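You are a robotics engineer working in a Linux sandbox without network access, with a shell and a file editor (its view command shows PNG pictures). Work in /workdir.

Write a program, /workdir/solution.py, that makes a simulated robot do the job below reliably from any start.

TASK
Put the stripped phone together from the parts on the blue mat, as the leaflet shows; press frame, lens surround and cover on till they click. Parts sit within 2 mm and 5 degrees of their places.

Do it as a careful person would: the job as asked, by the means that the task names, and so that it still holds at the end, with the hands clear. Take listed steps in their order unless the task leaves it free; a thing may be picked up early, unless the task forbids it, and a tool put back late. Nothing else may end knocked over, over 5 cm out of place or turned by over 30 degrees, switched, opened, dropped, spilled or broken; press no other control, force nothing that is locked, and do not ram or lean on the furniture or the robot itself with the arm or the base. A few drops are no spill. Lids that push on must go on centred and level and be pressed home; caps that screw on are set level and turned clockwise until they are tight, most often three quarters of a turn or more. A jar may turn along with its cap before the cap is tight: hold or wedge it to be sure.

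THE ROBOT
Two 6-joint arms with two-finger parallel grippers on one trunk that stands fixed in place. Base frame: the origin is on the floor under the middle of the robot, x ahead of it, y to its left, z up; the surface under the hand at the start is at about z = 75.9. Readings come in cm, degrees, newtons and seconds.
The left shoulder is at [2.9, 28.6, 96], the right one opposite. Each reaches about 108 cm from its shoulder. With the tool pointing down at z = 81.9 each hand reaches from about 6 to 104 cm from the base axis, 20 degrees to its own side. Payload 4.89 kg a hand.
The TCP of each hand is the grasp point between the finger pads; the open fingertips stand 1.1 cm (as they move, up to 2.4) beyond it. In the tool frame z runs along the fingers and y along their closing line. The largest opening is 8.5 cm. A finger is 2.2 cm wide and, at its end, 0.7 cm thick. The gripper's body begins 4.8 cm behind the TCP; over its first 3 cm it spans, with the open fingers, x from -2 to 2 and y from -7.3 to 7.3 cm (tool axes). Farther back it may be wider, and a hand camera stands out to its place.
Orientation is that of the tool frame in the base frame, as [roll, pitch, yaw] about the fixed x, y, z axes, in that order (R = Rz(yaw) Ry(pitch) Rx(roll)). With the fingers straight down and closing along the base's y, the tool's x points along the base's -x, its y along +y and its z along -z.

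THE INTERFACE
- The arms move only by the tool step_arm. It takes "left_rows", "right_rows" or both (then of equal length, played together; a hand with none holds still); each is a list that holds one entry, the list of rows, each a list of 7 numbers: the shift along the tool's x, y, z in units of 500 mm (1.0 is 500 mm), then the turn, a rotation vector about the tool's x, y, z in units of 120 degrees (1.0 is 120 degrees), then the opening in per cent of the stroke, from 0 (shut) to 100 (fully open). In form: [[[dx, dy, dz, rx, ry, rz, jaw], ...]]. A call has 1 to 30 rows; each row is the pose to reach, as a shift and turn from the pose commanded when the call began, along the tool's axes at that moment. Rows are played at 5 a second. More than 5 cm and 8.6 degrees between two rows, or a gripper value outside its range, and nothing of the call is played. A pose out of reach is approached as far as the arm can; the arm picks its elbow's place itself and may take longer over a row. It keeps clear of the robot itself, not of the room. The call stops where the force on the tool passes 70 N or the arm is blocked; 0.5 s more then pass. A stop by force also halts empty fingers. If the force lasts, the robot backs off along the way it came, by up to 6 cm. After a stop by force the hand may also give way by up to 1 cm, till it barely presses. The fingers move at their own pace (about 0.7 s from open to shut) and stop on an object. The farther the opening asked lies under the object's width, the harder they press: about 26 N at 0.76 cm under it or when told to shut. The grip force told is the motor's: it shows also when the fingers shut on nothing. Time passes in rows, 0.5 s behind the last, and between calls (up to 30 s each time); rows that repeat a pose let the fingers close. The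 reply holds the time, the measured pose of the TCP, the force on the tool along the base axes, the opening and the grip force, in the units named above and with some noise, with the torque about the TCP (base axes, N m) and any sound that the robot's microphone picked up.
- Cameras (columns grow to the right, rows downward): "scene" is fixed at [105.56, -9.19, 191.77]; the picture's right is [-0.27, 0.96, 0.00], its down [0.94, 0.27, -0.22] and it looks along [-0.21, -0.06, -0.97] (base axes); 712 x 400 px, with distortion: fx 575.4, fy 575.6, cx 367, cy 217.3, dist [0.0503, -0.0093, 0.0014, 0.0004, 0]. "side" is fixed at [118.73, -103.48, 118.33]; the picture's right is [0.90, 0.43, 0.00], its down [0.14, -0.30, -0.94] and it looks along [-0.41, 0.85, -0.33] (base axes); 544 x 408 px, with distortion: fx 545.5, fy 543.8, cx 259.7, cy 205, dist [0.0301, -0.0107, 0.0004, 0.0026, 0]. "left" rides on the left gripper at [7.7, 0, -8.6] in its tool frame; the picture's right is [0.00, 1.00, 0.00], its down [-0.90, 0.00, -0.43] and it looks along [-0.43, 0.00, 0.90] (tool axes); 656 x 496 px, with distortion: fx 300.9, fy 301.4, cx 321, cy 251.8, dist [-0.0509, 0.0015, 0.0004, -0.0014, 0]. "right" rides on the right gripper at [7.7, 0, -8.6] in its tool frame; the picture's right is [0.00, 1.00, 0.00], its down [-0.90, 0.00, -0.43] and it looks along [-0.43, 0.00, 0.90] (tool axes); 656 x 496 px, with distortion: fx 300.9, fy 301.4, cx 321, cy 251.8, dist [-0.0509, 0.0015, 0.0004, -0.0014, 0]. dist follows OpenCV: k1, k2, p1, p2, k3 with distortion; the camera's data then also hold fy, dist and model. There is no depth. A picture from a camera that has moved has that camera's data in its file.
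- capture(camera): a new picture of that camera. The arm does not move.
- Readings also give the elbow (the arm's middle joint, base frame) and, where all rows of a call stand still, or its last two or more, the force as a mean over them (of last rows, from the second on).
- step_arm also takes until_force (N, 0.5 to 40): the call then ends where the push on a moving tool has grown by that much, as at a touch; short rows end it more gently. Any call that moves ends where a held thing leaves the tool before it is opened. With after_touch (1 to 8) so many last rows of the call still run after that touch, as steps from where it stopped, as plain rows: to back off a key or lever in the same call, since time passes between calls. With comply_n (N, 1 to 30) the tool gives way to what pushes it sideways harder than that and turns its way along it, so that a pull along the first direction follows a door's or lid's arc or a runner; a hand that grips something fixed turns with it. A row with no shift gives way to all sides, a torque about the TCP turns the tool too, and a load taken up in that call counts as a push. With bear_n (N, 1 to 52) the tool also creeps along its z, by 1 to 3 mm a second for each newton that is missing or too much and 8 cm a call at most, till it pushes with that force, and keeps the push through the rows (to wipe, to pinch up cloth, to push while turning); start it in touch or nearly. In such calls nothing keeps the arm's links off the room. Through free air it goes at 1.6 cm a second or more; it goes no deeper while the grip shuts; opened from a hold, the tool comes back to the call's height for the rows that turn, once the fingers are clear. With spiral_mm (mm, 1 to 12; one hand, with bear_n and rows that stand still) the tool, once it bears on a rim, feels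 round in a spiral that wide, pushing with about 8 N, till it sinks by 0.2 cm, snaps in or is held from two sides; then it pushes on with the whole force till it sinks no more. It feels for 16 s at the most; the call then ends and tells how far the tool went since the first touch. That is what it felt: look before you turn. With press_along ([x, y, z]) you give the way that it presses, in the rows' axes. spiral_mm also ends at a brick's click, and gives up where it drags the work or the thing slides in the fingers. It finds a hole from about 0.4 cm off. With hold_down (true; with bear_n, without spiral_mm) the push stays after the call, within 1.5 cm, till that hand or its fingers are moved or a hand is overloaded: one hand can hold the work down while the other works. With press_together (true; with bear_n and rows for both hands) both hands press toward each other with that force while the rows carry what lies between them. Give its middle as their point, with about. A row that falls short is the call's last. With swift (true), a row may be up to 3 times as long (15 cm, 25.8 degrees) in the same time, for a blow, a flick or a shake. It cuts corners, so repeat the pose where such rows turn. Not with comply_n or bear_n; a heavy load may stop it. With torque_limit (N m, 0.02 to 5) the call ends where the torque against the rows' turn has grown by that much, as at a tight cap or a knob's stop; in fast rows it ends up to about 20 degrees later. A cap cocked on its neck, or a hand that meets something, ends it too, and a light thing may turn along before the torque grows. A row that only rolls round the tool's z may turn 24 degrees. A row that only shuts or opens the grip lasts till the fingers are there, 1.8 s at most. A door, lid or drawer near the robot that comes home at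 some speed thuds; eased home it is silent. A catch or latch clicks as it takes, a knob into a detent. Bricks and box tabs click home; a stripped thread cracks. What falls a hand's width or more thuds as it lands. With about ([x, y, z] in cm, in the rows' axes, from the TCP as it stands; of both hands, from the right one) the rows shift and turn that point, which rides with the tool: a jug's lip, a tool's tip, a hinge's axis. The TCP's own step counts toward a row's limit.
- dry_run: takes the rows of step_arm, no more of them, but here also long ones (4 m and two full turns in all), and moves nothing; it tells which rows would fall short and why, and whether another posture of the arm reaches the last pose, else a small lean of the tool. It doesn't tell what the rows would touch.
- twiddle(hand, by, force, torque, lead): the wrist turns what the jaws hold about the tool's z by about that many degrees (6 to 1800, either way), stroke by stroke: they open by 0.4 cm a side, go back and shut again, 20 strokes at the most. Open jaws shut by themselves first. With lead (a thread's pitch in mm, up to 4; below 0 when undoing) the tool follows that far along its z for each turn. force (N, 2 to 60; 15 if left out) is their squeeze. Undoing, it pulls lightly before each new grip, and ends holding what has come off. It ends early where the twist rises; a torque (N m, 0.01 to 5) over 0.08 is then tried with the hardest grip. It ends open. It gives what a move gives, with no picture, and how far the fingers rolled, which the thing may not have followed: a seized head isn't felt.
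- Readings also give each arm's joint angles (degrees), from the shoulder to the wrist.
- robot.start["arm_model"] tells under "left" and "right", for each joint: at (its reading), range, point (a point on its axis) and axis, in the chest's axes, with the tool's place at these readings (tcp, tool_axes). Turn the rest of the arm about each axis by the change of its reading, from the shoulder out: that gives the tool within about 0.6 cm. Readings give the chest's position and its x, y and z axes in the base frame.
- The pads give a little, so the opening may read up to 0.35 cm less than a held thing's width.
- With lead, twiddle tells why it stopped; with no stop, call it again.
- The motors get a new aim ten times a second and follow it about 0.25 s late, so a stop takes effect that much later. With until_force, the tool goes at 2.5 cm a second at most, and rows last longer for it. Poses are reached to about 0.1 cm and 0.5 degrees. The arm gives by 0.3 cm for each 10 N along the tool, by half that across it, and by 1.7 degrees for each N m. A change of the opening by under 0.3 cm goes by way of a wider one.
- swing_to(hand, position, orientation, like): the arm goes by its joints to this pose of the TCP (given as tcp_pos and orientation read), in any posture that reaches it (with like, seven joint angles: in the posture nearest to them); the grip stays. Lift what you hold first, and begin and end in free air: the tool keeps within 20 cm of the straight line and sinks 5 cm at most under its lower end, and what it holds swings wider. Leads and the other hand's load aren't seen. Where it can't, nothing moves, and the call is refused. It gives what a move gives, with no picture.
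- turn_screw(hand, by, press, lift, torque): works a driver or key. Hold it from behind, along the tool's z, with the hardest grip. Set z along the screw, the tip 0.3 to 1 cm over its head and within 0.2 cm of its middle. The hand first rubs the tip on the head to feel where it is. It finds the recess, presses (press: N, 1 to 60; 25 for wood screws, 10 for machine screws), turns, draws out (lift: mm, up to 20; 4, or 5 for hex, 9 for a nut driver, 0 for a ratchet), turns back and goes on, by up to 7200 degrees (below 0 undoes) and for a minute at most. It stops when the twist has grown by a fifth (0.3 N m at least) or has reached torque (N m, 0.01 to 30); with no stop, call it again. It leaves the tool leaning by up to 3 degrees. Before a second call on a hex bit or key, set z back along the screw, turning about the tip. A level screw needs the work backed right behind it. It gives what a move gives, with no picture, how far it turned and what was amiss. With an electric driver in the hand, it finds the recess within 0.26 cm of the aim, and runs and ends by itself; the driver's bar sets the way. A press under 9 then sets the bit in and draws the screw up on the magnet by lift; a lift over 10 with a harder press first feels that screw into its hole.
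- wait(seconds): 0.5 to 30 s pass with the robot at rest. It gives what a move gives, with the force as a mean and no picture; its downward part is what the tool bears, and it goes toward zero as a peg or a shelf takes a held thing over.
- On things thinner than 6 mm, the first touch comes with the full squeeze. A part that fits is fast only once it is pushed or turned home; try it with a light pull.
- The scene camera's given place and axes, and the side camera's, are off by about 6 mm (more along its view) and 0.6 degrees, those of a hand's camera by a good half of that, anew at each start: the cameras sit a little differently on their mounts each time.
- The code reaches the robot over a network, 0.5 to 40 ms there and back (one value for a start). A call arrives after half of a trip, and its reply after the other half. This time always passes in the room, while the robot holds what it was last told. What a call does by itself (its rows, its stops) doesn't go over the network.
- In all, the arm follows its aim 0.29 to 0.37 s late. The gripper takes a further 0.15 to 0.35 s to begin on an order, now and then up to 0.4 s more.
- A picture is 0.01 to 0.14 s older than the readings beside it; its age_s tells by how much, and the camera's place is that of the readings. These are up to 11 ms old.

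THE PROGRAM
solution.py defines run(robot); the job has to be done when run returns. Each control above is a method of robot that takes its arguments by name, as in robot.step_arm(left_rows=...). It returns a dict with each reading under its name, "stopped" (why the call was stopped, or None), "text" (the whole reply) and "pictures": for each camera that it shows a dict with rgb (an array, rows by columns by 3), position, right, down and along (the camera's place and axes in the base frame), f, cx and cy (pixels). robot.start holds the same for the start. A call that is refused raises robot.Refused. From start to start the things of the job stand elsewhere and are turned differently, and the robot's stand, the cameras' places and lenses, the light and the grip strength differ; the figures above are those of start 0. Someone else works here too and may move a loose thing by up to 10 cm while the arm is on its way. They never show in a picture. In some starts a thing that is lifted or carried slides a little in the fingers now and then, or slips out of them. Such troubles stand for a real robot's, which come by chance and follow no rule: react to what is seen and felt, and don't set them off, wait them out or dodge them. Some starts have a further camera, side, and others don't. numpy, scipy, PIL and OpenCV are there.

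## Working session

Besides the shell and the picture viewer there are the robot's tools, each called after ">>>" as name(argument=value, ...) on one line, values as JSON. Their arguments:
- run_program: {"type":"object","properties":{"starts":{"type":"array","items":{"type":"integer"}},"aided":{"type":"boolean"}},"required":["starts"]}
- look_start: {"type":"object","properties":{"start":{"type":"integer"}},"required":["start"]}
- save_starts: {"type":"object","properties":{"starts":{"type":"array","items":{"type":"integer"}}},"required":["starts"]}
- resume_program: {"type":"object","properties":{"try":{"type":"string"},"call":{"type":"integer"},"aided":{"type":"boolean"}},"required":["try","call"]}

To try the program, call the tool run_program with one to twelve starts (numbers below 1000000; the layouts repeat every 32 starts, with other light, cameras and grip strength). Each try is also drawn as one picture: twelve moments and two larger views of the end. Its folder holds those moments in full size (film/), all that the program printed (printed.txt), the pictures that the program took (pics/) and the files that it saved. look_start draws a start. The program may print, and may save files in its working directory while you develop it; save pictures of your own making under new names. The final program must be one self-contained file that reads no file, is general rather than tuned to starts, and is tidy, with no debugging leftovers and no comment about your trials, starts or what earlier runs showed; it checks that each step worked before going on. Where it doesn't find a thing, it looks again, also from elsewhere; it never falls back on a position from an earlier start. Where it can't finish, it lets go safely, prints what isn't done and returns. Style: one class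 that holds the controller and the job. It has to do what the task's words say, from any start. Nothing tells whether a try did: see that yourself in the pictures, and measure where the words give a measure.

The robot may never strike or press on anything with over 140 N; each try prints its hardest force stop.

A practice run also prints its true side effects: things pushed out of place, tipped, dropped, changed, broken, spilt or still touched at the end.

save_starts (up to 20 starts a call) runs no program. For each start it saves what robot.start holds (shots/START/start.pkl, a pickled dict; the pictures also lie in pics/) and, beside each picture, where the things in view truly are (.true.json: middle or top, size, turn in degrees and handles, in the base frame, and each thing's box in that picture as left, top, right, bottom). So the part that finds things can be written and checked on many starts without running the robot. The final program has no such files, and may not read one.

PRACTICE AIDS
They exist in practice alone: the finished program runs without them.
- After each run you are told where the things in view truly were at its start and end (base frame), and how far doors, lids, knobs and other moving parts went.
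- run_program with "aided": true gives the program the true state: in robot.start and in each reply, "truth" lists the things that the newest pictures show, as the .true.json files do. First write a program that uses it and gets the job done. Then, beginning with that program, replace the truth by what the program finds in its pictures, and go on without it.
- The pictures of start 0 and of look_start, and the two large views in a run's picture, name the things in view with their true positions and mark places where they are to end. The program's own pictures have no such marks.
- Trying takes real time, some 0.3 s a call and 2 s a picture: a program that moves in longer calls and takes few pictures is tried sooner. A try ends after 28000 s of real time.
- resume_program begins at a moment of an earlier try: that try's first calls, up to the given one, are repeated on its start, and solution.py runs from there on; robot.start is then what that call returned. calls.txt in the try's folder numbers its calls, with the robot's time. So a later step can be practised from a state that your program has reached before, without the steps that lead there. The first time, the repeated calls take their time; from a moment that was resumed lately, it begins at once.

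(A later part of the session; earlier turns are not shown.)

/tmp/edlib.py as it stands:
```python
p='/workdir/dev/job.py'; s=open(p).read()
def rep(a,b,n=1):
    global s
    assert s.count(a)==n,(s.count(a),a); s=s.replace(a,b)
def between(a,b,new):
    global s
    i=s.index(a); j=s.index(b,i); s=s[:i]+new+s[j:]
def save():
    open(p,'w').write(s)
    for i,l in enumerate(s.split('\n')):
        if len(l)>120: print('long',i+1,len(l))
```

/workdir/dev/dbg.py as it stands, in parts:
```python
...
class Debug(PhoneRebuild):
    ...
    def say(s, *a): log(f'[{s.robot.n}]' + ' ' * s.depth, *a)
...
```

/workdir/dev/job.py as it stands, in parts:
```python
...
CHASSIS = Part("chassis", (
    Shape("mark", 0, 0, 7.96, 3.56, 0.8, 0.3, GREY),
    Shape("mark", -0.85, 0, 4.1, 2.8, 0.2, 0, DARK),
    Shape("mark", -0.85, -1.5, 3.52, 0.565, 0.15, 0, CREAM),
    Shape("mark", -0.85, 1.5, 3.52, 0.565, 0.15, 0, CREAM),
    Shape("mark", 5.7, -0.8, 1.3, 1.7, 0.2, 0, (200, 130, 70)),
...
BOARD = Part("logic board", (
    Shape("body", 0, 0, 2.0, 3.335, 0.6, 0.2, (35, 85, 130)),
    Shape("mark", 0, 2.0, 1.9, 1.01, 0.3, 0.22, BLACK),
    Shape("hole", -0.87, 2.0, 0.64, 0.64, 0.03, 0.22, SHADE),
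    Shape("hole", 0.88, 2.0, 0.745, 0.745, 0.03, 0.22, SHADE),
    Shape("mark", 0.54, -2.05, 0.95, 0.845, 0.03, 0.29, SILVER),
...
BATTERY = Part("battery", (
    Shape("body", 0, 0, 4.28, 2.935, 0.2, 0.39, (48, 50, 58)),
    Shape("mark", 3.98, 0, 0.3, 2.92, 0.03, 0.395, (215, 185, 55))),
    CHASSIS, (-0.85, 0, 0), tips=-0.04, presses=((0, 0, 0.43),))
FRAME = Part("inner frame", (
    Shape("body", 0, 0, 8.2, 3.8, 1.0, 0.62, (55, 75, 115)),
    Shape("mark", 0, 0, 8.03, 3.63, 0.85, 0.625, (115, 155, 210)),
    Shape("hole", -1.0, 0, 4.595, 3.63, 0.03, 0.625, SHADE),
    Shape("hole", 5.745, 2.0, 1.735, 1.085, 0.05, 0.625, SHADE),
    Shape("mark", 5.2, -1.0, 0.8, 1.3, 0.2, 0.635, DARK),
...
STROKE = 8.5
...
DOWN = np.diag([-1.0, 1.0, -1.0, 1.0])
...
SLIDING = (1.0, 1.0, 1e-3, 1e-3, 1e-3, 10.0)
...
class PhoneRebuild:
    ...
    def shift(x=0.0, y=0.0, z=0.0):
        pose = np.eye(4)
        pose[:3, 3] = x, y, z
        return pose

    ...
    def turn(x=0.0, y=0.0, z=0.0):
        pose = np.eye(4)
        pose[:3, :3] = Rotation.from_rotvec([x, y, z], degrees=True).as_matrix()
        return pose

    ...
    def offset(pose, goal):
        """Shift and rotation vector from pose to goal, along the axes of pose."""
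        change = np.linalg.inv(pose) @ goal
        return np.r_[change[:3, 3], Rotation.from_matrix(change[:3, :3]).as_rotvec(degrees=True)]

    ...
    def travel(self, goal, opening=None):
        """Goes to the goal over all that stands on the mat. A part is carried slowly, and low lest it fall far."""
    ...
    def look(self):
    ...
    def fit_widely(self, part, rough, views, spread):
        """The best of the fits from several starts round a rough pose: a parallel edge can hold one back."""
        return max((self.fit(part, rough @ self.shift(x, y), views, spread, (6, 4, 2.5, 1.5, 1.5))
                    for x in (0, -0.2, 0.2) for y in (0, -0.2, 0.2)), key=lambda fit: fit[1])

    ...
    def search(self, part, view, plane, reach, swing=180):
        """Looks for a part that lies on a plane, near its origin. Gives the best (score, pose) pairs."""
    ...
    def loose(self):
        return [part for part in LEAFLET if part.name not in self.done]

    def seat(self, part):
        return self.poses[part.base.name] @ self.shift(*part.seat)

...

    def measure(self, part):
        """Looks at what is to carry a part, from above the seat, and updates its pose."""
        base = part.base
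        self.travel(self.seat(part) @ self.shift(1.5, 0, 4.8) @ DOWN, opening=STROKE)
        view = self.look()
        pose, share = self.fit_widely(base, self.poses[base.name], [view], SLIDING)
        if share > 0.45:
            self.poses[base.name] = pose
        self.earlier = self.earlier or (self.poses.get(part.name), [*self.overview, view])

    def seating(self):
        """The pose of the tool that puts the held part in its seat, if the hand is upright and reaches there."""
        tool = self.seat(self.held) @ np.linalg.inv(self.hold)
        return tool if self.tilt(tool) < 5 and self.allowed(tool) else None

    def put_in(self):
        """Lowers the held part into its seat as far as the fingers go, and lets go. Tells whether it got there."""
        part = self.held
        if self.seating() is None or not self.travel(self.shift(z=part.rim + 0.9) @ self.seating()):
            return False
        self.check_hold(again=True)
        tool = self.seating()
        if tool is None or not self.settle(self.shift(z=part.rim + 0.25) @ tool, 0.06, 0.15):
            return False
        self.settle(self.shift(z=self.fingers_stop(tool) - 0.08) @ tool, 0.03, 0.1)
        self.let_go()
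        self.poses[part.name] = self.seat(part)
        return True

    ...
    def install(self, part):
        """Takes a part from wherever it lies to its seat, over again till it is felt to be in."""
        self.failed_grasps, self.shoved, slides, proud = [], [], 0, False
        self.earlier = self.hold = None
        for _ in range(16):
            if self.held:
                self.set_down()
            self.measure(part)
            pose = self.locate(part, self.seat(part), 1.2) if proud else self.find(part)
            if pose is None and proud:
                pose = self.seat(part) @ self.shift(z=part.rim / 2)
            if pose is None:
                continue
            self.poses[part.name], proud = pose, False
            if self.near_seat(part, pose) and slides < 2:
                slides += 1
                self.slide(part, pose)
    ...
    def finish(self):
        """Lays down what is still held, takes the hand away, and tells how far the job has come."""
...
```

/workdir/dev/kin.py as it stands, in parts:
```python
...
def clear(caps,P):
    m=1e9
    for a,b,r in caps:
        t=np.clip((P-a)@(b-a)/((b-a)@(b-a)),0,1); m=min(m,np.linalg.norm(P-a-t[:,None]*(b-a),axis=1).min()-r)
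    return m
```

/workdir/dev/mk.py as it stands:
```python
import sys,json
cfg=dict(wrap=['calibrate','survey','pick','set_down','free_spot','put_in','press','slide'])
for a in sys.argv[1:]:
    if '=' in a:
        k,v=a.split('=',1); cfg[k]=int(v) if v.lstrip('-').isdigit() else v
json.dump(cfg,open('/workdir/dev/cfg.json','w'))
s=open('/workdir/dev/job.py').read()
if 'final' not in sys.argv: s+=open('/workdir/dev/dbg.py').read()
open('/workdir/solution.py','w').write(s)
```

```bash
cd /workdir; python3 - <<'E'
exec(open('/tmp/edlib.py').read())
between('    def measure(self, part):','    def seating(self):','''    def measure(self, part):
        """Looks at what is to carry a part, from above the seat, and updates its pose. Tells whether it is there."""
        base = part.base
        self.travel(self.seat(part) @ self.shift(1.5, 0, 4.8) @ DOWN, opening=STROKE)
        view = self.look()
        pose, share = self.fit_widely(base, self.poses[base.name], [view], SLIDING)
        if share > 0.55:
            self.poses[base.name] = pose
        self.earlier = self.earlier or (self.poses.get(part.name), [*self.overview, view])
        return share > 0.55

    def follow_phone(self):
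        """Looks for the phone from higher up. Tells whether it has been moved, and with it all that is on the mat."""
        part = next((part for part in (FRAME, BATTERY, BOARD) if part.name in self.done), CHASSIS)
        last = self.poses[part.name]
        self.travel(self.mat @ self.shift(0, 0, 14) @ DOWN)
        views = [self.look()]
        for _, rough in self.search(part, views[0], last, 11, 30)[:1]:
            merit, pose = self.merit(part, self.fit_widely(part, rough, views, SLIDING)[0], views, SLIDING)
            if merit > 0.55 and np.hypot(*self.offset(last, pose)[:2]) > 0.4:
                move = pose @ np.linalg.inv(last)
                self.mat = move @ self.mat
                self.pads = [(pad, move @ place) for pad, place in self.pads]
                self.poses = {name: move @ place for name, place in self.poses.items()}
                return True
        return False

''')
rep('''            self.measure(part)
            pose = self.locate''','''            if not self.measure(part) and self.follow_phone():
                continue
            pose = self.locate''')
save()
d=open('/workdir/dev/mk.py').read().replace("'slide']","'slide','follow_phone']"); open('/workdir/dev/mk.py','w').write(d)
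E
cat > dev/exp_shift.py <<'E'
true = dict(J.poses); mat, pads = J.mat, J.pads
part = J.loose()[0]
for x, y, yaw in ((3, -4, 5), (-6, 0, 0), (1.5, 0, 0), (0, 8, -10), (0.7, 0.5, 0), (-7, -6, 3)):
    move = mat @ J.shift(x, y) @ J.turn(z=yaw) @ np.linalg.inv(mat)
    J.mat = move @ mat; J.pads = [(a, move @ b) for a, b in pads]; J.poses = {k: move @ v for k, v in true.items()}
    ok = J.measure(part)
    moved = (not ok) and J.follow_phone()
    ok2 = J.measure(part) if moved else None
    J.say('RESULT', part.name, (x, y, yaw), ok, moved, ok2, J.offset(true[part.base.name], J.poses[part.base.name]), J.offset(mat, J.mat))
J.mat, J.pads, J.poses = mat, pads, true
J.finish()
E
grep -E "INSTALL" runs/021_start36/log.txt; tail -3 runs/021_start36/calls.txt
```

```text
[31] === INSTALL logic board t 53.6
[63] === INSTALL small camera t 138.7
[123] === INSTALL large camera t 249.4
[181] === INSTALL socket board t 351.1
[232] === INSTALL vibration motor t 467.4
[265] === INSTALL loudspeaker t 522.2
[296] === INSTALL battery t 574.6
[396] === INSTALL inner frame t 743.2
[439] === INSTALL lens surround t 813.1
[474] === INSTALL cover t 872.2
513 937.4 s step_arm
514 938.3 s step_arm
515 942.6 s step_arm
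```

```bash
cd /workdir; python3 dev/mk.py resume=/workdir/runs/021_start36/state_8.pkl exp=/workdir/dev/exp_shift.py
```

```text
(no output)
```

>>> resume_program(try="021_start36", call=439)

```text
start 36: the program ran to its end; ended at 858 s after 26 calls; force stops 0; side effects: none; picture: runs/026_start36/film.png
truly, at the start (base frame, cm): logic board middle [80.6, -4.0, 77.5], turned -90.0 degrees; large camera middle [81.3, -11.8, 77.5], turned -90.0 degrees; small camera middle [81.3, -16.8, 77.5], turned -90.0 degrees; socket board middle [75.3, -11.8, 77.5], turned -90.0 degrees; phone loudspeaker middle [75.3, -17.3, 77.5], turned -90.0 degrees; vibration motor middle [68.3, -17.3, 77.5], turned -90.0 degrees; phone battery middle [70.3, -3.5, 77.5], turned -90.0 degrees; inner frame middle [72.8, 21.8, 77.6], turned -90.0 degrees; lens surround middle [68.3, -11.8, 77.5], turned -90.0 degrees; teal phone cover middle [74.6, 33.3, 77.4], turned -90.0 degrees; phone rebuild leaflet middle [65.0, -49.6, 89.2], turned -104.0 degrees; electric glue remover middle [88.3, -27.2, 77.2], turned -38.0 degrees; opened phone middle [91.1, -40.2, 76.6], turned -9.0 degrees; phone chassis middle [72.8, 9.0, 78.2], turned -90.0 degrees; glue remover rod middle [94.4, -31.9, 77.3], turned to 0.0 degrees (shut 0.0, open 360.0); screwdriver swivel middle [94.2, -28.1, 76.8], turned to 0.0 degrees (shut 0.0, open 360.0)
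truly, at the end (base frame, cm): logic board middle [78.7, 8.9, 78.3], turned -90.0 degrees; large camera middle [79.5, 10.9, 78.4], turned -90.0 degrees; small camera middle [77.8, 10.9, 78.4], turned -91.0 degrees; socket board middle [66.7, 8.5, 78.5], turned -90.0 degrees; phone loudspeaker middle [66.3, 11.2, 78.3], turned -90.0 degrees; vibration motor middle [66.8, 6.2, 78.3], turned -89.0 degrees; phone battery middle [72.4, 9.0, 78.5], turned -90.0 degrees; inner frame middle [72.9, 8.6, 78.7], turned -90.0 degrees; lens surround middle [68.3, -11.8, 77.5], turned -90.0 degrees; teal phone cover middle [74.6, 33.3, 77.4], turned -90.0 degrees; phone chassis middle [72.9, 8.9, 78.2], turned -90.0 degrees; phone rebuild leaflet middle [65.0, -49.6, 89.2], turned -104.0 degrees; blue repair mat middle [72.8, 9.0, 77.1], turned -90.0 degrees; electric glue remover middle [88.3, -27.2, 77.2], turned -38.0 degrees; opened phone middle [91.1, -40.2, 76.6], turned -9.0 degrees; glue remover rod middle [94.4, -31.9, 77.3], turned to 0.0 degrees (shut 0.0, open 360.0)
truly, parts that move: glue remover rod turns from 0 (shut) to 360 (open) degrees: 0 at the start, 0 to 0 on the way, 0 at the end; screwdriver swivel turns from 0 (shut) to 360 (open) degrees: 0 at the start, 0 to 0 on the way, 0 at the end; glue remover switch slides from 0 (shut) to 6 (open) mm: 0 at the start, 0 to 0 on the way, 0 at the end
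Not in place: lens surround, cover.
calls 465 clock 858.5 catches 1 real 76s
```

```bash
cd /workdir; grep -E "RESULT|search|fitw" runs/026_start36/log.txt | cut -c1-220
```

```text
[442] fitw inner frame v442 share=0.17 [-0.143 -0.05  -0.07  -0.    -0.     0.262] moved [-0.224  0.016 -0.     0.     0.     0.309]
[444]  search inner frame 0.66@[-2.4  3.9 -0.1 -4. ] 0.25@[-6.4  4.4 -0.1 -0. ] 0.20@[-6.9 -9.3 -0.1 -0. ]
[444]  fitw inner frame v444 share=0.82 [-2.596  4.006 -0.07   0.    -0.    -5.078] moved [-0.17   0.139  0.     0.    -0.    -1.031]
[446] fitw inner frame v446 share=0.67 [ 0.216 -0.283 -0.07  -0.     0.    -0.156] moved [ 0.136 -0.217  0.    -0.     0.    -0.109]
[446] RESULT lens surround (3, -4, 5) False True True [ 0.121 -0.385  0.     0.     0.    -0.143] [-0.015 -0.169  0.     0.    -0.    -0.035]
[448] fitw inner frame v448 share=0.46 [ 0.238 -0.083 -0.07  -0.    -0.    -0.208] moved [ 0.158 -0.016  0.    -0.    -0.    -0.161]
[450]  search inner frame 0.68@[ 6.2 -0.4 -0.1 -0. ] 0.27@[ 1.8 -0.1 -0.1 -0. ] 0.24@[ 8.5  8.  -0.1 -0. ]
[450]  fitw inner frame v450 share=0.74 [ 6.184 -0.45  -0.07  -0.    -0.     0.087] moved [-0.056 -0.099 -0.     0.    -0.     0.135]
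[450] RESULT lens surround (-6, 0, 0) False False None [-6.    -0.005  0.     0.     0.     0.   ] [-6. -0.  0.  0.  0.  0.]
[452] fitw inner frame v452 share=0.63 [-0.119 -0.322 -0.07   0.    -0.    -0.085] moved [-0.199 -0.256 -0.     0.    -0.    -0.038]
[452] RESULT lens surround (1.5, 0, 0) True False None [ 1.301 -0.254 -0.     0.    -0.    -0.038] [ 1.5 -0.   0.   0.   0.   0. ]
[454] fitw inner frame v454 share=0.23 [ 0.187 -0.303 -0.07  -0.    -0.     1.209] moved [ 0.107 -0.236  0.    -0.    -0.     1.256]
[456]  search inner frame 0.58@[ 1.8 -8.2 -0.1  8. ] 0.35@[-2.2 -8.7 -0.1 12. ] 0.20@[-4.1  0.5 -0.1 12. ]
[456]  fitw inner frame v456 share=0.71 [ 1.748 -8.371 -0.07  -0.    -0.     9.42 ] moved [-0.031 -0.181  0.     0.    -0.     1.467]
[458] fitw inner frame v458 share=0.79 [ 0.113  0.141 -0.07   0.    -0.     0.207] moved [ 0.033  0.208 -0.     0.    -0.     0.254]
[458] RESULT lens surround (0, 8, -10) False True True [ 0.221 -0.264 -0.     0.    -0.    -0.082] [ 0.187 -0.471  0.     0.    -0.    -0.336]
[460] fitw inner frame v460 share=0.61 [ 0.09   0.125 -0.07  -0.    -0.     0.095] moved [ 0.009  0.192  0.    -0.     0.     0.142]
[460] RESULT lens surround (0.7, 0.5, 0) True False None [ 0.709  0.692  0.    -0.     0.     0.142] [0.7 0.5 0.  0.  0.  0. ]
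[462] fitw inner frame v462 share=0.21 [-0.101 -0.014 -0.07  -0.    -0.    -3.241] moved [-0.181  0.053 -0.     0.     0.    -3.194]
[464]  search inner frame 0.68@[ 7.6  5.2 -0.1 -4. ] 0.24@[ 2.9  5.5 -0.1 -4. ] 0.20@[ 2.9 -8.2 -0.1 -4. ]
[464]  fitw inner frame v464 share=0.73 [ 7.603  5.044 -0.07   0.    -0.    -3.034] moved [-0.028 -0.205  0.     0.     0.     1.013]
[464] RESULT lens surround (-7, -6, 3) False False None [-6.992 -6.001  0.     0.    -0.     3.   ] [-7. -6.  0.  0.  0.  3.]
```

```bash
cd /workdir; python3 - <<'E'
exec(open('/tmp/edlib.py').read())
rep('''updates its pose. Tells whether it is there."""''','''updates its pose. Tells whether it is clear."""''')
rep('''        if share > 0.55:
            self.poses[base.name] = pose''','''        if share > 0.45:
            self.poses[base.name] = pose''')
rep('''        return share > 0.55
''','''        return share > 0.7
''')
rep('if merit > 0.55 and np.hypot','if merit > 0.5 and np.hypot')
save()
E
python3 dev/mk.py; df -h /workdir | tail -1
```

```text
/dev/vda        252G  7.1G   75G   9% /
```

>>> run_program(starts=[64,65,66,67,69,70,71,72,73,74,75,76], aided=true)

```text
start 64: the program ran to its end; ended at 858 s after 480 calls; force stops 0; side effects: none; picture: runs/027_start64/film.png
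truly, at the start (base frame, cm): logic board middle [85.6, -4.0, 77.5], turned -90.0 degrees; large camera middle [86.3, -11.8, 77.5], turned -90.0 degrees; small camera middle [86.3, -16.8, 77.5], turned -90.0 degrees; socket board middle [80.3, -11.8, 77.5], turned -90.0 degrees; phone loudspeaker middle [80.3, -17.3, 77.5], turned -90.0 degrees; vibration motor middle [73.3, -17.3, 77.5], turned -90.0 degrees; phone battery middle [75.3, -3.5, 77.5], turned -90.0 degrees; inner frame middle [77.8, 21.8, 77.6], turned -90.0 degrees; lens surround middle [73.3, -11.8, 77.5], turned -90.0 degrees; teal phone cover middle [79.6, 33.3, 77.4], turned -90.0 degrees; phone rebuild leaflet middle [70.4, -48.6, 89.2], turned -101.0 degrees; phone chassis middle [77.8, 9.0, 78.2], turned -90.0 degrees; blue repair mat middle [77.8, 9.0, 77.1], turned -90.0 degrees; electric glue remover middle [93.3, -27.2, 77.2], turned -38.0 degrees; opened phone middle [96.1, -40.2, 76.6], turned -9.0 degrees; charging plug middle [94.6, -49.9, 76.7], turned -9.0 degrees
truly, at the end (base frame, cm): logic board middle [83.6, 9.0, 78.3], turned -90.0 degrees; large camera middle [84.4, 10.9, 78.4], turned -90.0 degrees; small camera middle [82.7, 10.9, 78.4], turned -90.0 degrees; socket board middle [71.3, 8.6, 78.3], turned -90.0 degrees; phone loudspeaker middle [71.3, 11.3, 78.3], turned -91.0 degrees; phone battery middle [77.0, 8.9, 78.3], turned -90.0 degrees; inner frame middle [77.8, 8.9, 78.4], turned -90.0 degrees; lens surround middle [83.6, 10.9, 78.8], turned -90.0 degrees; teal phone cover middle [77.8, 8.9, 78.8], turned -90.0 degrees; phone rebuild leaflet middle [70.4, -48.6, 89.2], turned -101.0 degrees; phone chassis middle [77.8, 8.9, 78.2], turned -90.0 degrees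; blue repair mat middle [77.8, 9.0, 77.1], turned -90.0 degrees; electric glue remover middle [93.3, -27.2, 77.2], turned -38.0 degrees; screw tray middle [97.5, 25.0, 76.6], turned -86.0 degrees; opened phone middle [96.1, -40.2, 76.6], turned -9.0 degrees; solder reel middle [102.2, 15.0, 77.1], turned -90.0 degrees
truly, parts that move: glue remover switch slides from 0 (shut) to 6 (open) mm: 0 at the start, 0 to 0 on the way, 0 at the end; screwdriver swivel turns from 0 (shut) to 360 (open) degrees: 0 at the start, 0 to 0 on the way, 0 at the end; glue remover rod turns from 0 (shut) to 360 (open) degrees: 0 at the start, 0 to 0 on the way, 0 at the end
The phone is put together.
calls 480 clock 857.8 catches 3 real 1294s

start 65: the program ran to its end; ended at 754 s after 413 calls; force stops 0; side effects: none; picture: runs/027_start65/film.png
truly, at the start (base frame, cm): logic board middle [85.6, 6.0, 77.5], turned -90.0 degrees; large camera middle [86.3, -1.8, 77.5], turned -90.0 degrees; small camera middle [86.3, -6.8, 77.5], turned -90.0 degrees; socket board middle [80.3, -1.8, 77.5], turned -90.0 degrees; phone loudspeaker middle [80.3, -7.3, 77.5], turned -90.0 degrees; vibration motor middle [73.3, -7.3, 77.5], turned -90.0 degrees; phone battery middle [75.3, 6.5, 77.5], turned -90.0 degrees; inner frame middle [77.8, 31.8, 77.6], turned -90.0 degrees; lens surround middle [73.3, -1.8, 77.5], turned -90.0 degrees; teal phone cover middle [79.6, 43.3, 77.4], turned -90.0 degrees; phone rebuild leaflet middle [69.6, -38.0, 89.2], turned -105.0 degrees; phone chassis middle [77.8, 19.0, 78.2], turned -90.0 degrees; blue repair mat middle [77.8, 19.0, 77.1], turned -90.0 degrees; electric glue remover middle [93.3, -17.2, 77.2], turned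 -38.0 degrees; opened phone middle [96.1, -30.2, 76.6], turned -9.0 degrees; glue remover rod middle [99.4, -21.9, 77.3], turned to 0.0 degrees (shut 0.0, open 360.0)
truly, at the end (base frame, cm): logic board middle [83.5, 19.0, 78.3], turned -90.0 degrees; large camera middle [84.4, 20.9, 78.4], turned -90.0 degrees; socket board middle [71.2, 18.6, 78.3], turned -90.0 degrees; phone loudspeaker middle [71.2, 21.3, 78.3], turned -89.0 degrees; vibration motor middle [71.7, 16.2, 78.3], turned -90.0 degrees; phone battery middle [76.9, 19.0, 78.3], turned -90.0 degrees; inner frame middle [77.8, 18.9, 78.4], turned -90.0 degrees; lens surround middle [83.5, 20.9, 78.8], turned -90.0 degrees; teal phone cover middle [77.8, 18.9, 78.8], turned -90.0 degrees; phone chassis middle [77.8, 18.9, 78.2], turned -90.0 degrees; blue repair mat middle [77.8, 19.0, 77.1], turned -90.0 degrees; phone rebuild leaflet middle [69.6, -38.0, 89.2], turned -105.0 degrees; screw tray middle [97.5, 35.0, 76.6], turned -86.0 degrees; electric glue remover middle [93.3, -17.2, 77.2], turned -38.0 degrees; solder reel middle [102.2, 25.0, 77.1], turned -90.0 degrees; opened phone middle [96.1, -30.2, 76.6], turned -9.0 degrees
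truly, parts that move: glue remover rod turns from 0 (shut) to 360 (open) degrees: 0 at the start, 0 to 0 on the way, 0 at the end; glue remover switch slides from 0 (shut) to 6 (open) mm: 0 at the start, 0 to 0 on the way, 0 at the end; screwdriver swivel turns from 0 (shut) to 360 (open) degrees: 0 at the start, 0 to 0 on the way, 0 at the end
The phone is put together.
calls 413 clock 754.4 catches 3 real 1131s

start 66: the program ran to its end; ended at 939 s after 525 calls; force stops 0; side effects: none; picture: runs/027_start66/film.png
truly, at the start (base frame, cm): logic board middle [85.6, -9.0, 77.5], turned -90.0 degrees; large camera middle [86.3, -16.8, 77.5], turned -90.0 degrees; small camera middle [86.3, -21.8, 77.5], turned -90.0 degrees; socket board middle [80.3, -16.8, 77.5], turned -90.0 degrees; phone loudspeaker middle [80.3, -22.3, 77.5], turned -90.0 degrees; vibration motor middle [73.3, -22.3, 77.5], turned -90.0 degrees; phone battery middle [75.3, -8.5, 77.5], turned -90.0 degrees; inner frame middle [77.8, 16.8, 77.6], turned -90.0 degrees; lens surround middle [73.3, -16.8, 77.5], turned -90.0 degrees; teal phone cover middle [79.6, 28.3, 77.4], turned -90.0 degrees; phone rebuild leaflet middle [71.2, -54.1, 89.2], turned -99.0 degrees; phone chassis middle [77.8, 4.0, 78.2], turned -90.0 degrees; blue repair mat middle [77.8, 4.0, 77.1], turned -90.0 degrees; glue remover switch middle [92.8, -31.7, 78.7], slid to 0.0 (shut 0.0, open 0.6); electric glue remover middle [93.3, -32.2, 77.2], turned -38.0 degrees; opened phone middle [96.1, -45.2, 76.6], turned -9.0 degrees
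truly, at the end (base frame, cm): logic board middle [83.5, 4.0, 78.3], turned -90.0 degrees; large camera middle [84.3, 6.0, 78.4], turned -90.0 degrees; small camera middle [82.6, 6.0, 78.4], turned -90.0 degrees; socket board middle [71.2, 3.6, 78.3], turned -90.0 degrees; phone loudspeaker middle [71.2, 6.2, 78.3], turned -90.0 degrees; vibration motor middle [71.7, 1.2, 78.3], turned -89.0 degrees; phone battery middle [77.0, 4.0, 78.3], turned -90.0 degrees; inner frame middle [77.8, 4.0, 78.4], turned -90.0 degrees; lens surround middle [83.5, 6.0, 78.8], turned -90.0 degrees; teal phone cover middle [77.8, 4.0, 78.8], turned -90.0 degrees; phone chassis middle [77.8, 4.0, 78.2], turned -90.0 degrees; blue repair mat middle [77.8, 4.0, 77.1], turned -90.0 degrees; phone rebuild leaflet middle [71.2, -54.1, 89.2], turned -99.0 degrees; screw tray middle [97.5, 20.0, 76.6], turned -86.0 degrees; glue remover switch middle [92.8, -31.7, 78.7], slid to 0.0 (shut 0.0, open 0.6); solder reel middle [102.2, 10.0, 77.1], turned -90.0 degrees
truly, parts that move: glue remover switch slides from 0 (shut) to 6 (open) mm: 0 at the start, 0 to 0 on the way, 0 at the end; screwdriver swivel turns from 0 (shut) to 360 (open) degrees: 0 at the start, 0 to 0 on the way, 0 at the end; glue remover rod turns from 0 (shut) to 360 (open) degrees: 0 at the start, 0 to 0 on the way, 0 at the end
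The phone is put together.
calls 525 clock 938.9 catches 3 real 1355s

start 67: the program ran to its end; ended at 711 s after 399 calls; force stops 0; side effects: none; picture: runs/027_start67/film.png
truly, at the start (base frame, cm): logic board middle [80.6, -4.0, 77.5], turned -90.0 degrees; large camera middle [81.3, -11.8, 77.5], turned -90.0 degrees; small camera middle [81.3, -16.8, 77.5], turned -90.0 degrees; socket board middle [75.3, -11.8, 77.5], turned -90.0 degrees; phone loudspeaker middle [75.3, -17.3, 77.5], turned -90.0 degrees; vibration motor middle [68.3, -17.3, 77.5], turned -90.0 degrees; phone battery middle [70.3, -3.5, 77.5], turned -90.0 degrees; inner frame middle [72.8, 21.8, 77.6], turned -90.0 degrees; lens surround middle [68.3, -11.8, 77.5], turned -90.0 degrees; teal phone cover middle [74.6, 33.3, 77.4], turned -90.0 degrees; phone rebuild leaflet middle [64.7, -46.7, 89.2], turned -103.0 degrees; phone chassis middle [72.8, 9.0, 78.2], turned -90.0 degrees; electric glue remover middle [88.3, -27.1, 77.2], turned -38.0 degrees; opened phone middle [91.1, -40.2, 76.6], turned -9.0 degrees; charging plug middle [89.6, -49.9, 76.7], turned -9.0 degrees; blue repair mat middle [72.8, 9.0, 77.1], turned -90.0 degrees
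truly, at the end (base frame, cm): logic board middle [78.5, 8.9, 78.3], turned -90.0 degrees; socket board middle [66.2, 8.6, 78.3], turned -90.0 degrees; phone loudspeaker middle [66.2, 11.3, 78.3], turned -90.0 degrees; phone battery middle [72.0, 9.0, 78.3], turned -90.0 degrees; inner frame middle [72.8, 9.0, 78.4], turned -90.0 degrees; lens surround middle [78.6, 11.0, 78.8], turned -90.0 degrees; teal phone cover middle [72.8, 9.0, 78.8], turned -90.0 degrees; phone rebuild leaflet middle [64.7, -46.7, 89.2], turned -103.0 degrees; phone chassis middle [72.8, 9.0, 78.2], turned -90.0 degrees; blue repair mat middle [72.8, 9.0, 77.1], turned -90.0 degrees; electric glue remover middle [88.3, -27.1, 77.2], turned -38.0 degrees; opened phone middle [91.1, -40.2, 76.6], turned -9.0 degrees; charging plug middle [89.6, -49.9, 76.7], turned -9.0 degrees; red silicone mat top [98.8, -42.5, 76.2], turned -90.0 degrees; screw tray middle [92.5, 25.0, 76.6], turned -86.0 degrees; glue remover rod middle [94.4, -31.9, 77.3], turned to 0.0 degrees (shut 0.0, open 360.0)
truly, parts that move: glue remover switch slides from 0 (shut) to 6 (open) mm: 0 at the start, 0 to 0 on the way, 0 at the end; screwdriver swivel turns from 0 (shut) to 360 (open) degrees: 0 at the start, 0 to 0 on the way, 0 at the end; glue remover rod turns from 0 (shut) to 360 (open) degrees: 0 at the start, 0 to 0 on the way, 0 at the end
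The phone is put together.
calls 399 clock 711.0 catches 3 real 987s

start 69: the program ran to its end; ended at 801 s after 460 calls; force stops 0; side effects: none; picture: runs/027_start69/film.png
truly, at the start (base frame, cm): logic board middle [80.6, 11.0, 77.5], turned -90.0 degrees; large camera middle [81.3, 3.2, 77.5], turned -90.0 degrees; small camera middle [81.3, -1.8, 77.5], turned -90.0 degrees; socket board middle [75.3, 3.2, 77.5], turned -90.0 degrees; phone loudspeaker middle [75.3, -2.3, 77.5], turned -90.0 degrees; vibration motor middle [68.3, -2.3, 77.5], turned -90.0 degrees; phone battery middle [70.3, 11.5, 77.5], turned -90.0 degrees; inner frame middle [72.8, 36.8, 77.6], turned -90.0 degrees; lens surround middle [68.3, 3.2, 77.5], turned -90.0 degrees; teal phone cover middle [74.6, 48.3, 77.4], turned -90.0 degrees; phone chassis middle [72.8, 24.0, 78.2], turned -90.0 degrees; blue repair mat middle [72.8, 24.0, 77.1], turned -90.0 degrees; phone rebuild leaflet middle [66.2, -33.6, 89.2], turned -99.0 degrees; screw tray middle [92.5, 40.0, 76.6], turned -86.0 degrees; jar lid middle [92.0, 57.5, 82.1], turned -90.0 degrees; solder reel middle [97.2, 30.0, 77.1], turned -90.0 degrees
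truly, at the end (base frame, cm): logic board middle [78.5, 24.0, 78.3], turned -90.0 degrees; large camera middle [79.3, 26.0, 78.4], turned -90.0 degrees; small camera middle [77.6, 25.9, 78.4], turned -90.0 degrees; socket board middle [66.1, 23.6, 78.3], turned -90.0 degrees; phone loudspeaker middle [66.2, 26.3, 78.3], turned -91.0 degrees; vibration motor middle [66.7, 21.3, 78.3], turned -90.0 degrees; phone battery middle [71.9, 24.0, 78.3], turned -90.0 degrees; inner frame middle [72.8, 24.0, 78.4], turned -90.0 degrees; lens surround middle [78.5, 26.0, 78.8], turned -90.0 degrees; teal phone cover middle [72.8, 24.0, 78.8], turned -90.0 degrees; phone chassis middle [72.8, 24.0, 78.2], turned -90.0 degrees; blue repair mat middle [72.8, 24.0, 77.1], turned -90.0 degrees; phone rebuild leaflet middle [66.2, -33.6, 89.2], turned -99.0 degrees; screw tray middle [92.5, 40.0, 76.6], turned -86.0 degrees; solder reel middle [97.2, 30.0, 77.1], turned -90.0 degrees; jar lid middle [92.0, 57.5, 82.1], turned -90.0 degrees
truly, parts that move: glue remover switch slides from 0 (shut) to 6 (open) mm: 0 at the start, 0 to 0 on the way, 0 at the end; screwdriver swivel turns from 0 (shut) to 360 (open) degrees: 0 at the start, 0 to 0 on the way, 0 at the end; glue remover rod turns from 0 (shut) to 360 (open) degrees: 0 at the start, 0 to 0 on the way, 0 at the end
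The phone is put together.
calls 460 clock 801.5 catches 3 real 1218s

start 70: the program ran to its end; ended at 762 s after 429 calls; force stops 0; side effects: none; picture: runs/027_start70/film.png
truly, at the start (base frame, cm): logic board middle [85.6, 6.0, 77.5], turned -90.0 degrees; large camera middle [86.3, -1.8, 77.5], turned -90.0 degrees; small camera middle [86.3, -6.8, 77.5], turned -90.0 degrees; socket board middle [80.3, -1.8, 77.5], turned -90.0 degrees; phone loudspeaker middle [80.3, -7.3, 77.5], turned -90.0 degrees; vibration motor middle [73.3, -7.3, 77.5], turned -90.0 degrees; phone battery middle [75.3, 6.5, 77.5], turned -90.0 degrees; inner frame middle [77.8, 31.8, 77.6], turned -90.0 degrees; lens surround middle [73.3, -1.8, 77.5], turned -90.0 degrees; teal phone cover middle [79.6, 43.3, 77.4], turned -90.0 degrees; phone rebuild leaflet middle [69.2, -36.1, 89.2], turned -104.0 degrees; electric glue remover middle [93.3, -17.2, 77.2], turned -38.0 degrees; phone chassis middle [77.8, 19.0, 78.2], turned -90.0 degrees; blue repair mat middle [77.8, 19.0, 77.1], turned -90.0 degrees; opened phone middle [96.1, -30.2, 76.6], turned -9.0 degrees; screwdriver swivel middle [99.2, -18.1, 76.8], turned to 0.0 degrees (shut 0.0, open 360.0)
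truly, at the end (base frame, cm): logic board middle [83.6, 19.0, 78.3], turned -90.0 degrees; large camera middle [84.5, 21.0, 78.4], turned -90.0 degrees; socket board middle [71.3, 18.5, 78.3], turned -90.0 degrees; phone loudspeaker middle [71.3, 21.3, 78.3], turned -89.0 degrees; phone battery middle [77.0, 19.0, 78.3], turned -90.0 degrees; inner frame middle [77.8, 18.9, 78.4], turned -90.0 degrees; lens surround middle [83.6, 20.9, 78.8], turned -90.0 degrees; teal phone cover middle [77.8, 18.9, 78.8], turned -90.0 degrees; phone chassis middle [77.8, 18.9, 78.2], turned -90.0 degrees; phone rebuild leaflet middle [69.2, -36.1, 89.2], turned -104.0 degrees; blue repair mat middle [77.8, 19.0, 77.1], turned -90.0 degrees; electric glue remover middle [93.3, -17.2, 77.2], turned -38.0 degrees; screw tray middle [97.5, 35.0, 76.6], turned -86.0 degrees; solder reel middle [102.2, 25.0, 77.1], turned -90.0 degrees; opened phone middle [96.1, -30.2, 76.6], turned -9.0 degrees; screwdriver swivel middle [99.2, -18.1, 76.8], turned to 0.0 degrees (shut 0.0, open 360.0)
truly, parts that move: screwdriver swivel turns from 0 (shut) to 360 (open) degrees: 0 at the start, 0 to 0 on the way, 0 at the end; glue remover switch slides from 0 (shut) to 6 (open) mm: 0 at the start, 0 to 0 on the way, 0 at the end; glue remover rod turns from 0 (shut) to 360 (open) degrees: 0 at the start, 0 to 0 on the way, 0 at the end
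The phone is put together.
calls 429 clock 761.5 catches 3 real 1140s

start 71: the program ran to its end; ended at 752 s after 442 calls; force stops 0; side effects: none; picture: runs/027_start71/film.png
truly, at the start (base frame, cm): logic board middle [80.6, 1.0, 77.5], turned -90.0 degrees; large camera middle [81.3, -6.8, 77.5], turned -90.0 degrees; small camera middle [81.3, -11.8, 77.5], turned -90.0 degrees; socket board middle [75.3, -6.8, 77.5], turned -90.0 degrees; phone loudspeaker middle [75.3, -12.3, 77.5], turned -90.0 degrees; vibration motor middle [68.3, -12.3, 77.5], turned -90.0 degrees; phone battery middle [70.3, 1.5, 77.5], turned -90.0 degrees; inner frame middle [72.8, 26.8, 77.6], turned -90.0 degrees; lens surround middle [68.3, -6.8, 77.5], turned -90.0 degrees; teal phone cover middle [74.6, 38.3, 77.4], turned -90.0 degrees; phone chassis middle [72.8, 14.0, 78.2], turned -90.0 degrees; blue repair mat middle [72.8, 14.0, 77.1], turned -90.0 degrees; phone rebuild leaflet middle [64.7, -41.5, 89.2], turned -105.0 degrees; glue remover switch middle [87.8, -21.7, 78.7], slid to 0.0 (shut 0.0, open 0.6); electric glue remover middle [88.3, -22.2, 77.2], turned -38.0 degrees; screw tray middle [92.5, 30.0, 76.6], turned -86.0 degrees
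truly, at the end (base frame, cm): logic board middle [78.5, 13.9, 78.3], turned -90.0 degrees; large camera middle [79.3, 15.9, 78.4], turned -90.0 degrees; small camera middle [77.6, 16.0, 78.4], turned -90.0 degrees; socket board middle [66.2, 13.6, 78.3], turned -90.0 degrees; phone loudspeaker middle [66.2, 16.3, 78.3], turned -90.0 degrees; vibration motor middle [66.7, 11.3, 78.3], turned -90.0 degrees; phone battery middle [72.0, 14.0, 78.3], turned -90.0 degrees; inner frame middle [72.8, 14.0, 78.4], turned -90.0 degrees; lens surround middle [78.5, 16.0, 78.8], turned -90.0 degrees; teal phone cover middle [72.8, 14.0, 78.8], turned -90.0 degrees; phone chassis middle [72.8, 14.0, 78.2], turned -90.0 degrees; blue repair mat middle [72.8, 14.0, 77.1], turned -90.0 degrees; phone rebuild leaflet middle [64.7, -41.5, 89.2], turned -105.0 degrees; screw tray middle [92.5, 30.0, 76.6], turned -86.0 degrees; solder reel middle [97.2, 20.0, 77.1], turned -90.0 degrees; electric glue remover middle [88.3, -22.2, 77.2], turned -38.0 degrees
truly, parts that move: glue remover switch slides from 0 (shut) to 6 (open) mm: 0 at the start, 0 to 0 on the way, 0 at the end; screwdriver swivel turns from 0 (shut) to 360 (open) degrees: 0 at the start, 0 to 0 on the way, 0 at the end; glue remover rod turns from 0 (shut) to 360 (open) degrees: 0 at the start, 0 to 0 on the way, 0 at the end
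The phone is put together.
calls 442 clock 751.8 catches 3 real 1086s

start 72: the program ran to its end; ended at 831 s after 478 calls; force stops 0; side effects: none; picture: runs/027_start72/film.png
truly, at the start (base frame, cm): logic board middle [85.6, -4.0, 77.5], turned -90.0 degrees; large camera middle [86.3, -11.8, 77.5], turned -90.0 degrees; small camera middle [86.3, -16.8, 77.5], turned -90.0 degrees; socket board middle [80.3, -11.8, 77.5], turned -90.0 degrees; phone loudspeaker middle [80.3, -17.3, 77.5], turned -90.0 degrees; vibration motor middle [73.3, -17.3, 77.5], turned -90.0 degrees; phone battery middle [75.3, -3.5, 77.5], turned -90.0 degrees; inner frame middle [77.8, 21.8, 77.6], turned -90.0 degrees; lens surround middle [73.3, -11.8, 77.5], turned -90.0 degrees; teal phone cover middle [79.6, 33.3, 77.4], turned -90.0 degrees; phone rebuild leaflet middle [70.9, -49.8, 89.2], turned -102.0 degrees; phone chassis middle [77.8, 9.0, 78.2], turned -90.0 degrees; blue repair mat middle [77.8, 9.0, 77.1], turned -90.0 degrees
truly, at the end (base frame, cm): logic board middle [83.6, 9.0, 78.3], turned -90.0 degrees; large camera middle [84.5, 11.0, 78.4], turned -90.0 degrees; small camera middle [82.7, 11.0, 78.4], turned -90.0 degrees; socket board middle [71.3, 8.7, 78.3], turned -90.0 degrees; phone loudspeaker middle [71.3, 11.3, 78.3], turned -91.0 degrees; vibration motor middle [71.8, 6.4, 78.3], turned -90.0 degrees; phone battery middle [77.0, 9.0, 78.3], turned -90.0 degrees; inner frame middle [77.8, 9.0, 78.4], turned -90.0 degrees; lens surround middle [83.6, 11.0, 78.8], turned -90.0 degrees; teal phone cover middle [77.8, 9.0, 78.8], turned -90.0 degrees; phone chassis middle [77.8, 9.0, 78.2], turned -90.0 degrees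; blue repair mat middle [77.8, 9.0, 77.1], turned -90.0 degrees; phone rebuild leaflet middle [70.9, -49.8, 89.2], turned -102.0 degrees; screw tray middle [97.5, 25.0, 76.6], turned -86.0 degrees; solder reel middle [102.2, 15.0, 77.1], turned -90.0 degrees; jar lid middle [97.0, 42.5, 82.1], turned -90.0 degrees
truly, parts that move: glue remover switch slides from 0 (shut) to 6 (open) mm: 0 at the start, 0 to 0 on the way, 0 at the end; screwdriver swivel turns from 0 (shut) to 360 (open) degrees: 0 at the start, 0 to 0 on the way, 0 at the end; glue remover rod turns from 0 (shut) to 360 (open) degrees: 0 at the start, 0 to 0 on the way, 0 at the end
The phone is put together.
calls 478 clock 830.8 catches 3 real 1238s

start 73: the program ran to its end; ended at 908 s after 515 calls; force stops 0; side effects: none; picture: runs/027_start73/film.png
truly, at the start (base frame, cm): logic board middle [90.6, 6.0, 77.5], turned -90.0 degrees; large camera middle [91.3, -1.8, 77.5], turned -90.0 degrees; small camera middle [91.3, -6.8, 77.5], turned -90.0 degrees; socket board middle [85.3, -1.8, 77.5], turned -90.0 degrees; phone loudspeaker middle [85.3, -7.3, 77.5], turned -90.0 degrees; vibration motor middle [78.3, -7.3, 77.5], turned -90.0 degrees; phone battery middle [80.3, 6.5, 77.5], turned -90.0 degrees; inner frame middle [82.8, 31.8, 77.6], turned -90.0 degrees; lens surround middle [78.3, -1.8, 77.5], turned -90.0 degrees; teal phone cover middle [84.6, 43.3, 77.4], turned -90.0 degrees; phone chassis middle [82.8, 19.0, 78.2], turned -90.0 degrees; blue repair mat middle [82.8, 19.0, 77.1], turned -90.0 degrees; phone rebuild leaflet middle [76.4, -35.7, 89.2], turned -104.0 degrees
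truly, at the end (base frame, cm): logic board middle [88.6, 19.0, 78.3], turned -90.0 degrees; large camera middle [89.5, 21.0, 78.4], turned -90.0 degrees; small camera middle [87.7, 20.9, 78.4], turned -90.0 degrees; socket board middle [76.3, 18.5, 78.3], turned -90.0 degrees; phone loudspeaker middle [76.3, 21.2, 78.3], turned -90.0 degrees; vibration motor middle [76.8, 16.2, 78.3], turned -90.0 degrees; phone battery middle [82.0, 19.0, 78.3], turned -90.0 degrees; inner frame middle [82.8, 18.9, 78.4], turned -90.0 degrees; lens surround middle [88.6, 20.9, 78.8], turned -89.0 degrees; teal phone cover middle [82.8, 18.9, 78.8], turned -90.0 degrees; phone chassis middle [82.8, 18.9, 78.2], turned -90.0 degrees; blue repair mat middle [82.8, 19.0, 77.1], turned -90.0 degrees; phone rebuild leaflet middle [76.4, -35.7, 89.2], turned -104.0 degrees; screw tray middle [102.5, 35.0, 76.6], turned -86.0 degrees; solder reel middle [107.2, 25.0, 77.1], turned -90.0 degrees; jar lid middle [102.0, 52.5, 82.1], turned -90.0 degrees
truly, parts that move: glue remover switch slides from 0 (shut) to 6 (open) mm: 0 at the start, 0 to 0 on the way, 0 at the end; screwdriver swivel turns from 0 (shut) to 360 (open) degrees: 0 at the start, 0 to 0 on the way, 0 at the end; glue remover rod turns from 0 (shut) to 360 (open) degrees: 0 at the start, 0 to 0 on the way, 0 at the end
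The phone is put together.
calls 515 clock 907.9 catches 3 real 1396s

start 74: the program ran to its end; ended at 1050 s after 589 calls; force stops 0; side effects: none; picture: runs/027_start74/film.png
truly, at the start (base frame, cm): logic board middle [90.6, -4.0, 77.5], turned -90.0 degrees; large camera middle [91.3, -11.8, 77.5], turned -90.0 degrees; small camera middle [91.3, -16.8, 77.5], turned -90.0 degrees; socket board middle [85.3, -11.8, 77.5], turned -90.0 degrees; phone loudspeaker middle [85.3, -17.3, 77.5], turned -90.0 degrees; vibration motor middle [78.3, -17.3, 77.5], turned -90.0 degrees; phone battery middle [80.3, -3.5, 77.5], turned -90.0 degrees; inner frame middle [82.8, 21.8, 77.6], turned -90.0 degrees; lens surround middle [78.3, -11.8, 77.5], turned -90.0 degrees; teal phone cover middle [84.6, 33.3, 77.4], turned -90.0 degrees; phone rebuild leaflet middle [75.1, -49.1, 89.2], turned -103.0 degrees; phone chassis middle [82.8, 9.0, 78.2], turned -90.0 degrees; blue repair mat middle [82.8, 9.0, 77.1], turned -90.0 degrees
truly, at the end (base frame, cm): logic board middle [88.5, 9.0, 78.3], turned -90.0 degrees; large camera middle [89.4, 11.0, 78.4], turned -90.0 degrees; small camera middle [87.7, 11.0, 78.4], turned -90.0 degrees; socket board middle [76.2, 8.6, 78.3], turned -90.0 degrees; phone loudspeaker middle [76.2, 11.3, 78.3], turned -89.0 degrees; vibration motor middle [76.7, 6.4, 78.3], turned -90.0 degrees; phone battery middle [82.0, 9.0, 78.3], turned -90.0 degrees; inner frame middle [82.8, 9.0, 78.4], turned -90.0 degrees; lens surround middle [88.5, 11.0, 78.8], turned -90.0 degrees; teal phone cover middle [82.8, 9.0, 78.8], turned -90.0 degrees; phone chassis middle [82.8, 9.0, 78.2], turned -90.0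 degrees; blue repair mat middle [82.8, 9.0, 77.1], turned -90.0 degrees; phone rebuild leaflet middle [75.1, -49.1, 89.2], turned -103.0 degrees; screw tray middle [102.5, 25.0, 76.6], turned -86.0 degrees; solder reel middle [107.2, 15.0, 77.1], turned -90.0 degrees; jar lid middle [102.0, 42.5, 82.1], turned -90.0 degrees
truly, parts that move: glue remover switch slides from 0 (shut) to 6 (open) mm: 0 at the start, 0 to 0 on the way, 0 at the end; screwdriver swivel turns from 0 (shut) to 360 (open) degrees: 0 at the start, 0 to 0 on the way, 0 at the end; glue remover rod turns from 0 (shut) to 360 (open) degrees: 0 at the start, 0 to 0 on the way, 0 at the end
The phone is put together.
calls 589 clock 1050.5 catches 3 real 1559s

start 75: the program ran to its end; ended at 902 s after 498 calls; force stops 0; side effects: none; picture: runs/027_start75/film.png
truly, at the start (base frame, cm): logic board middle [85.6, -4.0, 77.5], turned -90.0 degrees; large camera middle [86.3, -11.8, 77.5], turned -90.0 degrees; small camera middle [86.3, -16.8, 77.5], turned -90.0 degrees; socket board middle [80.3, -11.8, 77.5], turned -90.0 degrees; phone loudspeaker middle [80.3, -17.3, 77.5], turned -90.0 degrees; vibration motor middle [73.3, -17.3, 77.5], turned -90.0 degrees; phone battery middle [75.3, -3.5, 77.5], turned -90.0 degrees; inner frame middle [77.8, 21.8, 77.6], turned -90.0 degrees; lens surround middle [73.3, -11.8, 77.5], turned -90.0 degrees; teal phone cover middle [79.6, 33.3, 77.4], turned -90.0 degrees; phone rebuild leaflet middle [69.8, -51.0, 89.2], turned -105.0 degrees; phone chassis middle [77.8, 9.0, 78.2], turned -90.0 degrees; blue repair mat middle [77.8, 9.0, 77.1], turned -90.0 degrees; electric glue remover middle [93.3, -27.2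, 77.2], turned -38.0 degrees
truly, at the end (base frame, cm): logic board middle [83.5, 9.0, 78.3], turned -90.0 degrees; large camera middle [84.4, 10.9, 78.4], turned -90.0 degrees; socket board middle [71.2, 8.5, 78.3], turned -90.0 degrees; phone loudspeaker middle [71.2, 11.3, 78.3], turned -90.0 degrees; vibration motor middle [71.7, 6.2, 78.3], turned -90.0 degrees; phone battery middle [77.0, 8.9, 78.3], turned -90.0 degrees; inner frame middle [77.8, 8.9, 78.4], turned -90.0 degrees; lens surround middle [83.5, 10.9, 78.8], turned -90.0 degrees; teal phone cover middle [77.8, 8.9, 78.8], turned -90.0 degrees; phone chassis middle [77.8, 8.9, 78.2], turned -90.0 degrees; blue repair mat middle [77.8, 9.0, 77.1], turned -90.0 degrees; phone rebuild leaflet middle [69.8, -51.0, 89.2], turned -105.0 degrees; screw tray middle [97.5, 25.0, 76.6], turned -86.0 degrees; solder reel middle [102.2, 15.0, 77.1], turned -90.0 degrees; electric glue remover middle [93.3, -27.2, 77.2], turned -38.0 degrees; jar lid middle [97.0, 42.5, 82.1], turned -90.0 degrees
truly, parts that move: glue remover switch slides from 0 (shut) to 6 (open) mm: 0 at the start, 0 to 0 on the way, 0 at the end; screwdriver swivel turns from 0 (shut) to 360 (open) degrees: 0 at the start, 0 to 0 on the way, 0 at the end; glue remover rod turns from 0 (shut) to 360 (open) degrees: 0 at the start, 0 to 0 on the way, 0 at the end
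The phone is put together.
calls 498 clock 902.0 catches 3 real 1345s

start 76: the program ran to its end; ended at 646 s after 362 calls; force stops 0; side effects: none; picture: runs/027_start76/film.png
truly, at the start (base frame, cm): logic board middle [85.6, 11.0, 77.5], turned -90.0 degrees; large camera middle [86.3, 3.2, 77.5], turned -90.0 degrees; small camera middle [86.3, -1.8, 77.5], turned -90.0 degrees; socket board middle [80.3, 3.2, 77.5], turned -90.0 degrees; phone loudspeaker middle [80.3, -2.3, 77.5], turned -90.0 degrees; vibration motor middle [73.3, -2.3, 77.5], turned -90.0 degrees; phone battery middle [75.3, 11.5, 77.5], turned -90.0 degrees; inner frame middle [77.8, 36.8, 77.6], turned -90.0 degrees; lens surround middle [73.3, 3.2, 77.5], turned -90.0 degrees; teal phone cover middle [79.6, 48.3, 77.4], turned -90.0 degrees; phone chassis middle [77.8, 24.0, 78.2], turned -90.0 degrees; blue repair mat middle [77.8, 24.0, 77.1], turned -90.0 degrees; phone rebuild leaflet middle [71.5, -32.0, 89.2], turned -104.0 degrees; screw tray middle [97.5, 40.0, 76.6], turned -86.0 degrees; solder reel middle [102.2, 30.0, 77.1], turned -90.0 degrees; jar lid middle [97.0, 57.5, 82.1], turned -90.0 degrees
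truly, at the end (base frame, cm): logic board middle [83.6, 24.0, 78.3], turned -90.0 degrees; large camera middle [84.5, 26.0, 78.4], turned -90.0 degrees; socket board middle [71.3, 23.6, 78.3], turned -90.0 degrees; phone loudspeaker middle [71.3, 26.2, 78.3], turned -91.0 degrees; vibration motor middle [71.8, 21.2, 78.3], turned -90.0 degrees; phone battery middle [77.0, 24.0, 78.3], turned -90.0 degrees; inner frame middle [77.8, 24.0, 78.4], turned -90.0 degrees; lens surround middle [83.6, 26.0, 78.8], turned -90.0 degrees; teal phone cover middle [77.8, 24.0, 78.8], turned -90.0 degrees; phone chassis middle [77.8, 24.0, 78.2], turned -90.0 degrees; blue repair mat middle [77.8, 24.0, 77.1], turned -90.0 degrees; phone rebuild leaflet middle [71.5, -32.0, 89.2], turned -104.0 degrees; screw tray middle [97.5, 40.0, 76.6], turned -86.0 degrees; solder reel middle [102.2, 30.0, 77.1], turned -90.0 degrees; jar lid middle [97.0, 57.5, 82.1], turned -90.0 degrees
truly, parts that move: glue remover switch slides from 0 (shut) to 6 (open) mm: 0 at the start, 0 to 0 on the way, 0 at the end; screwdriver swivel turns from 0 (shut) to 360 (open) degrees: 0 at the start, 0 to 0 on the way, 0 at the end; glue remover rod turns from 0 (shut) to 360 (open) degrees: 0 at the start, 0 to 0 on the way, 0 at the end
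The phone is put together.
calls 362 clock 646.3 catches 3 real 932s
```

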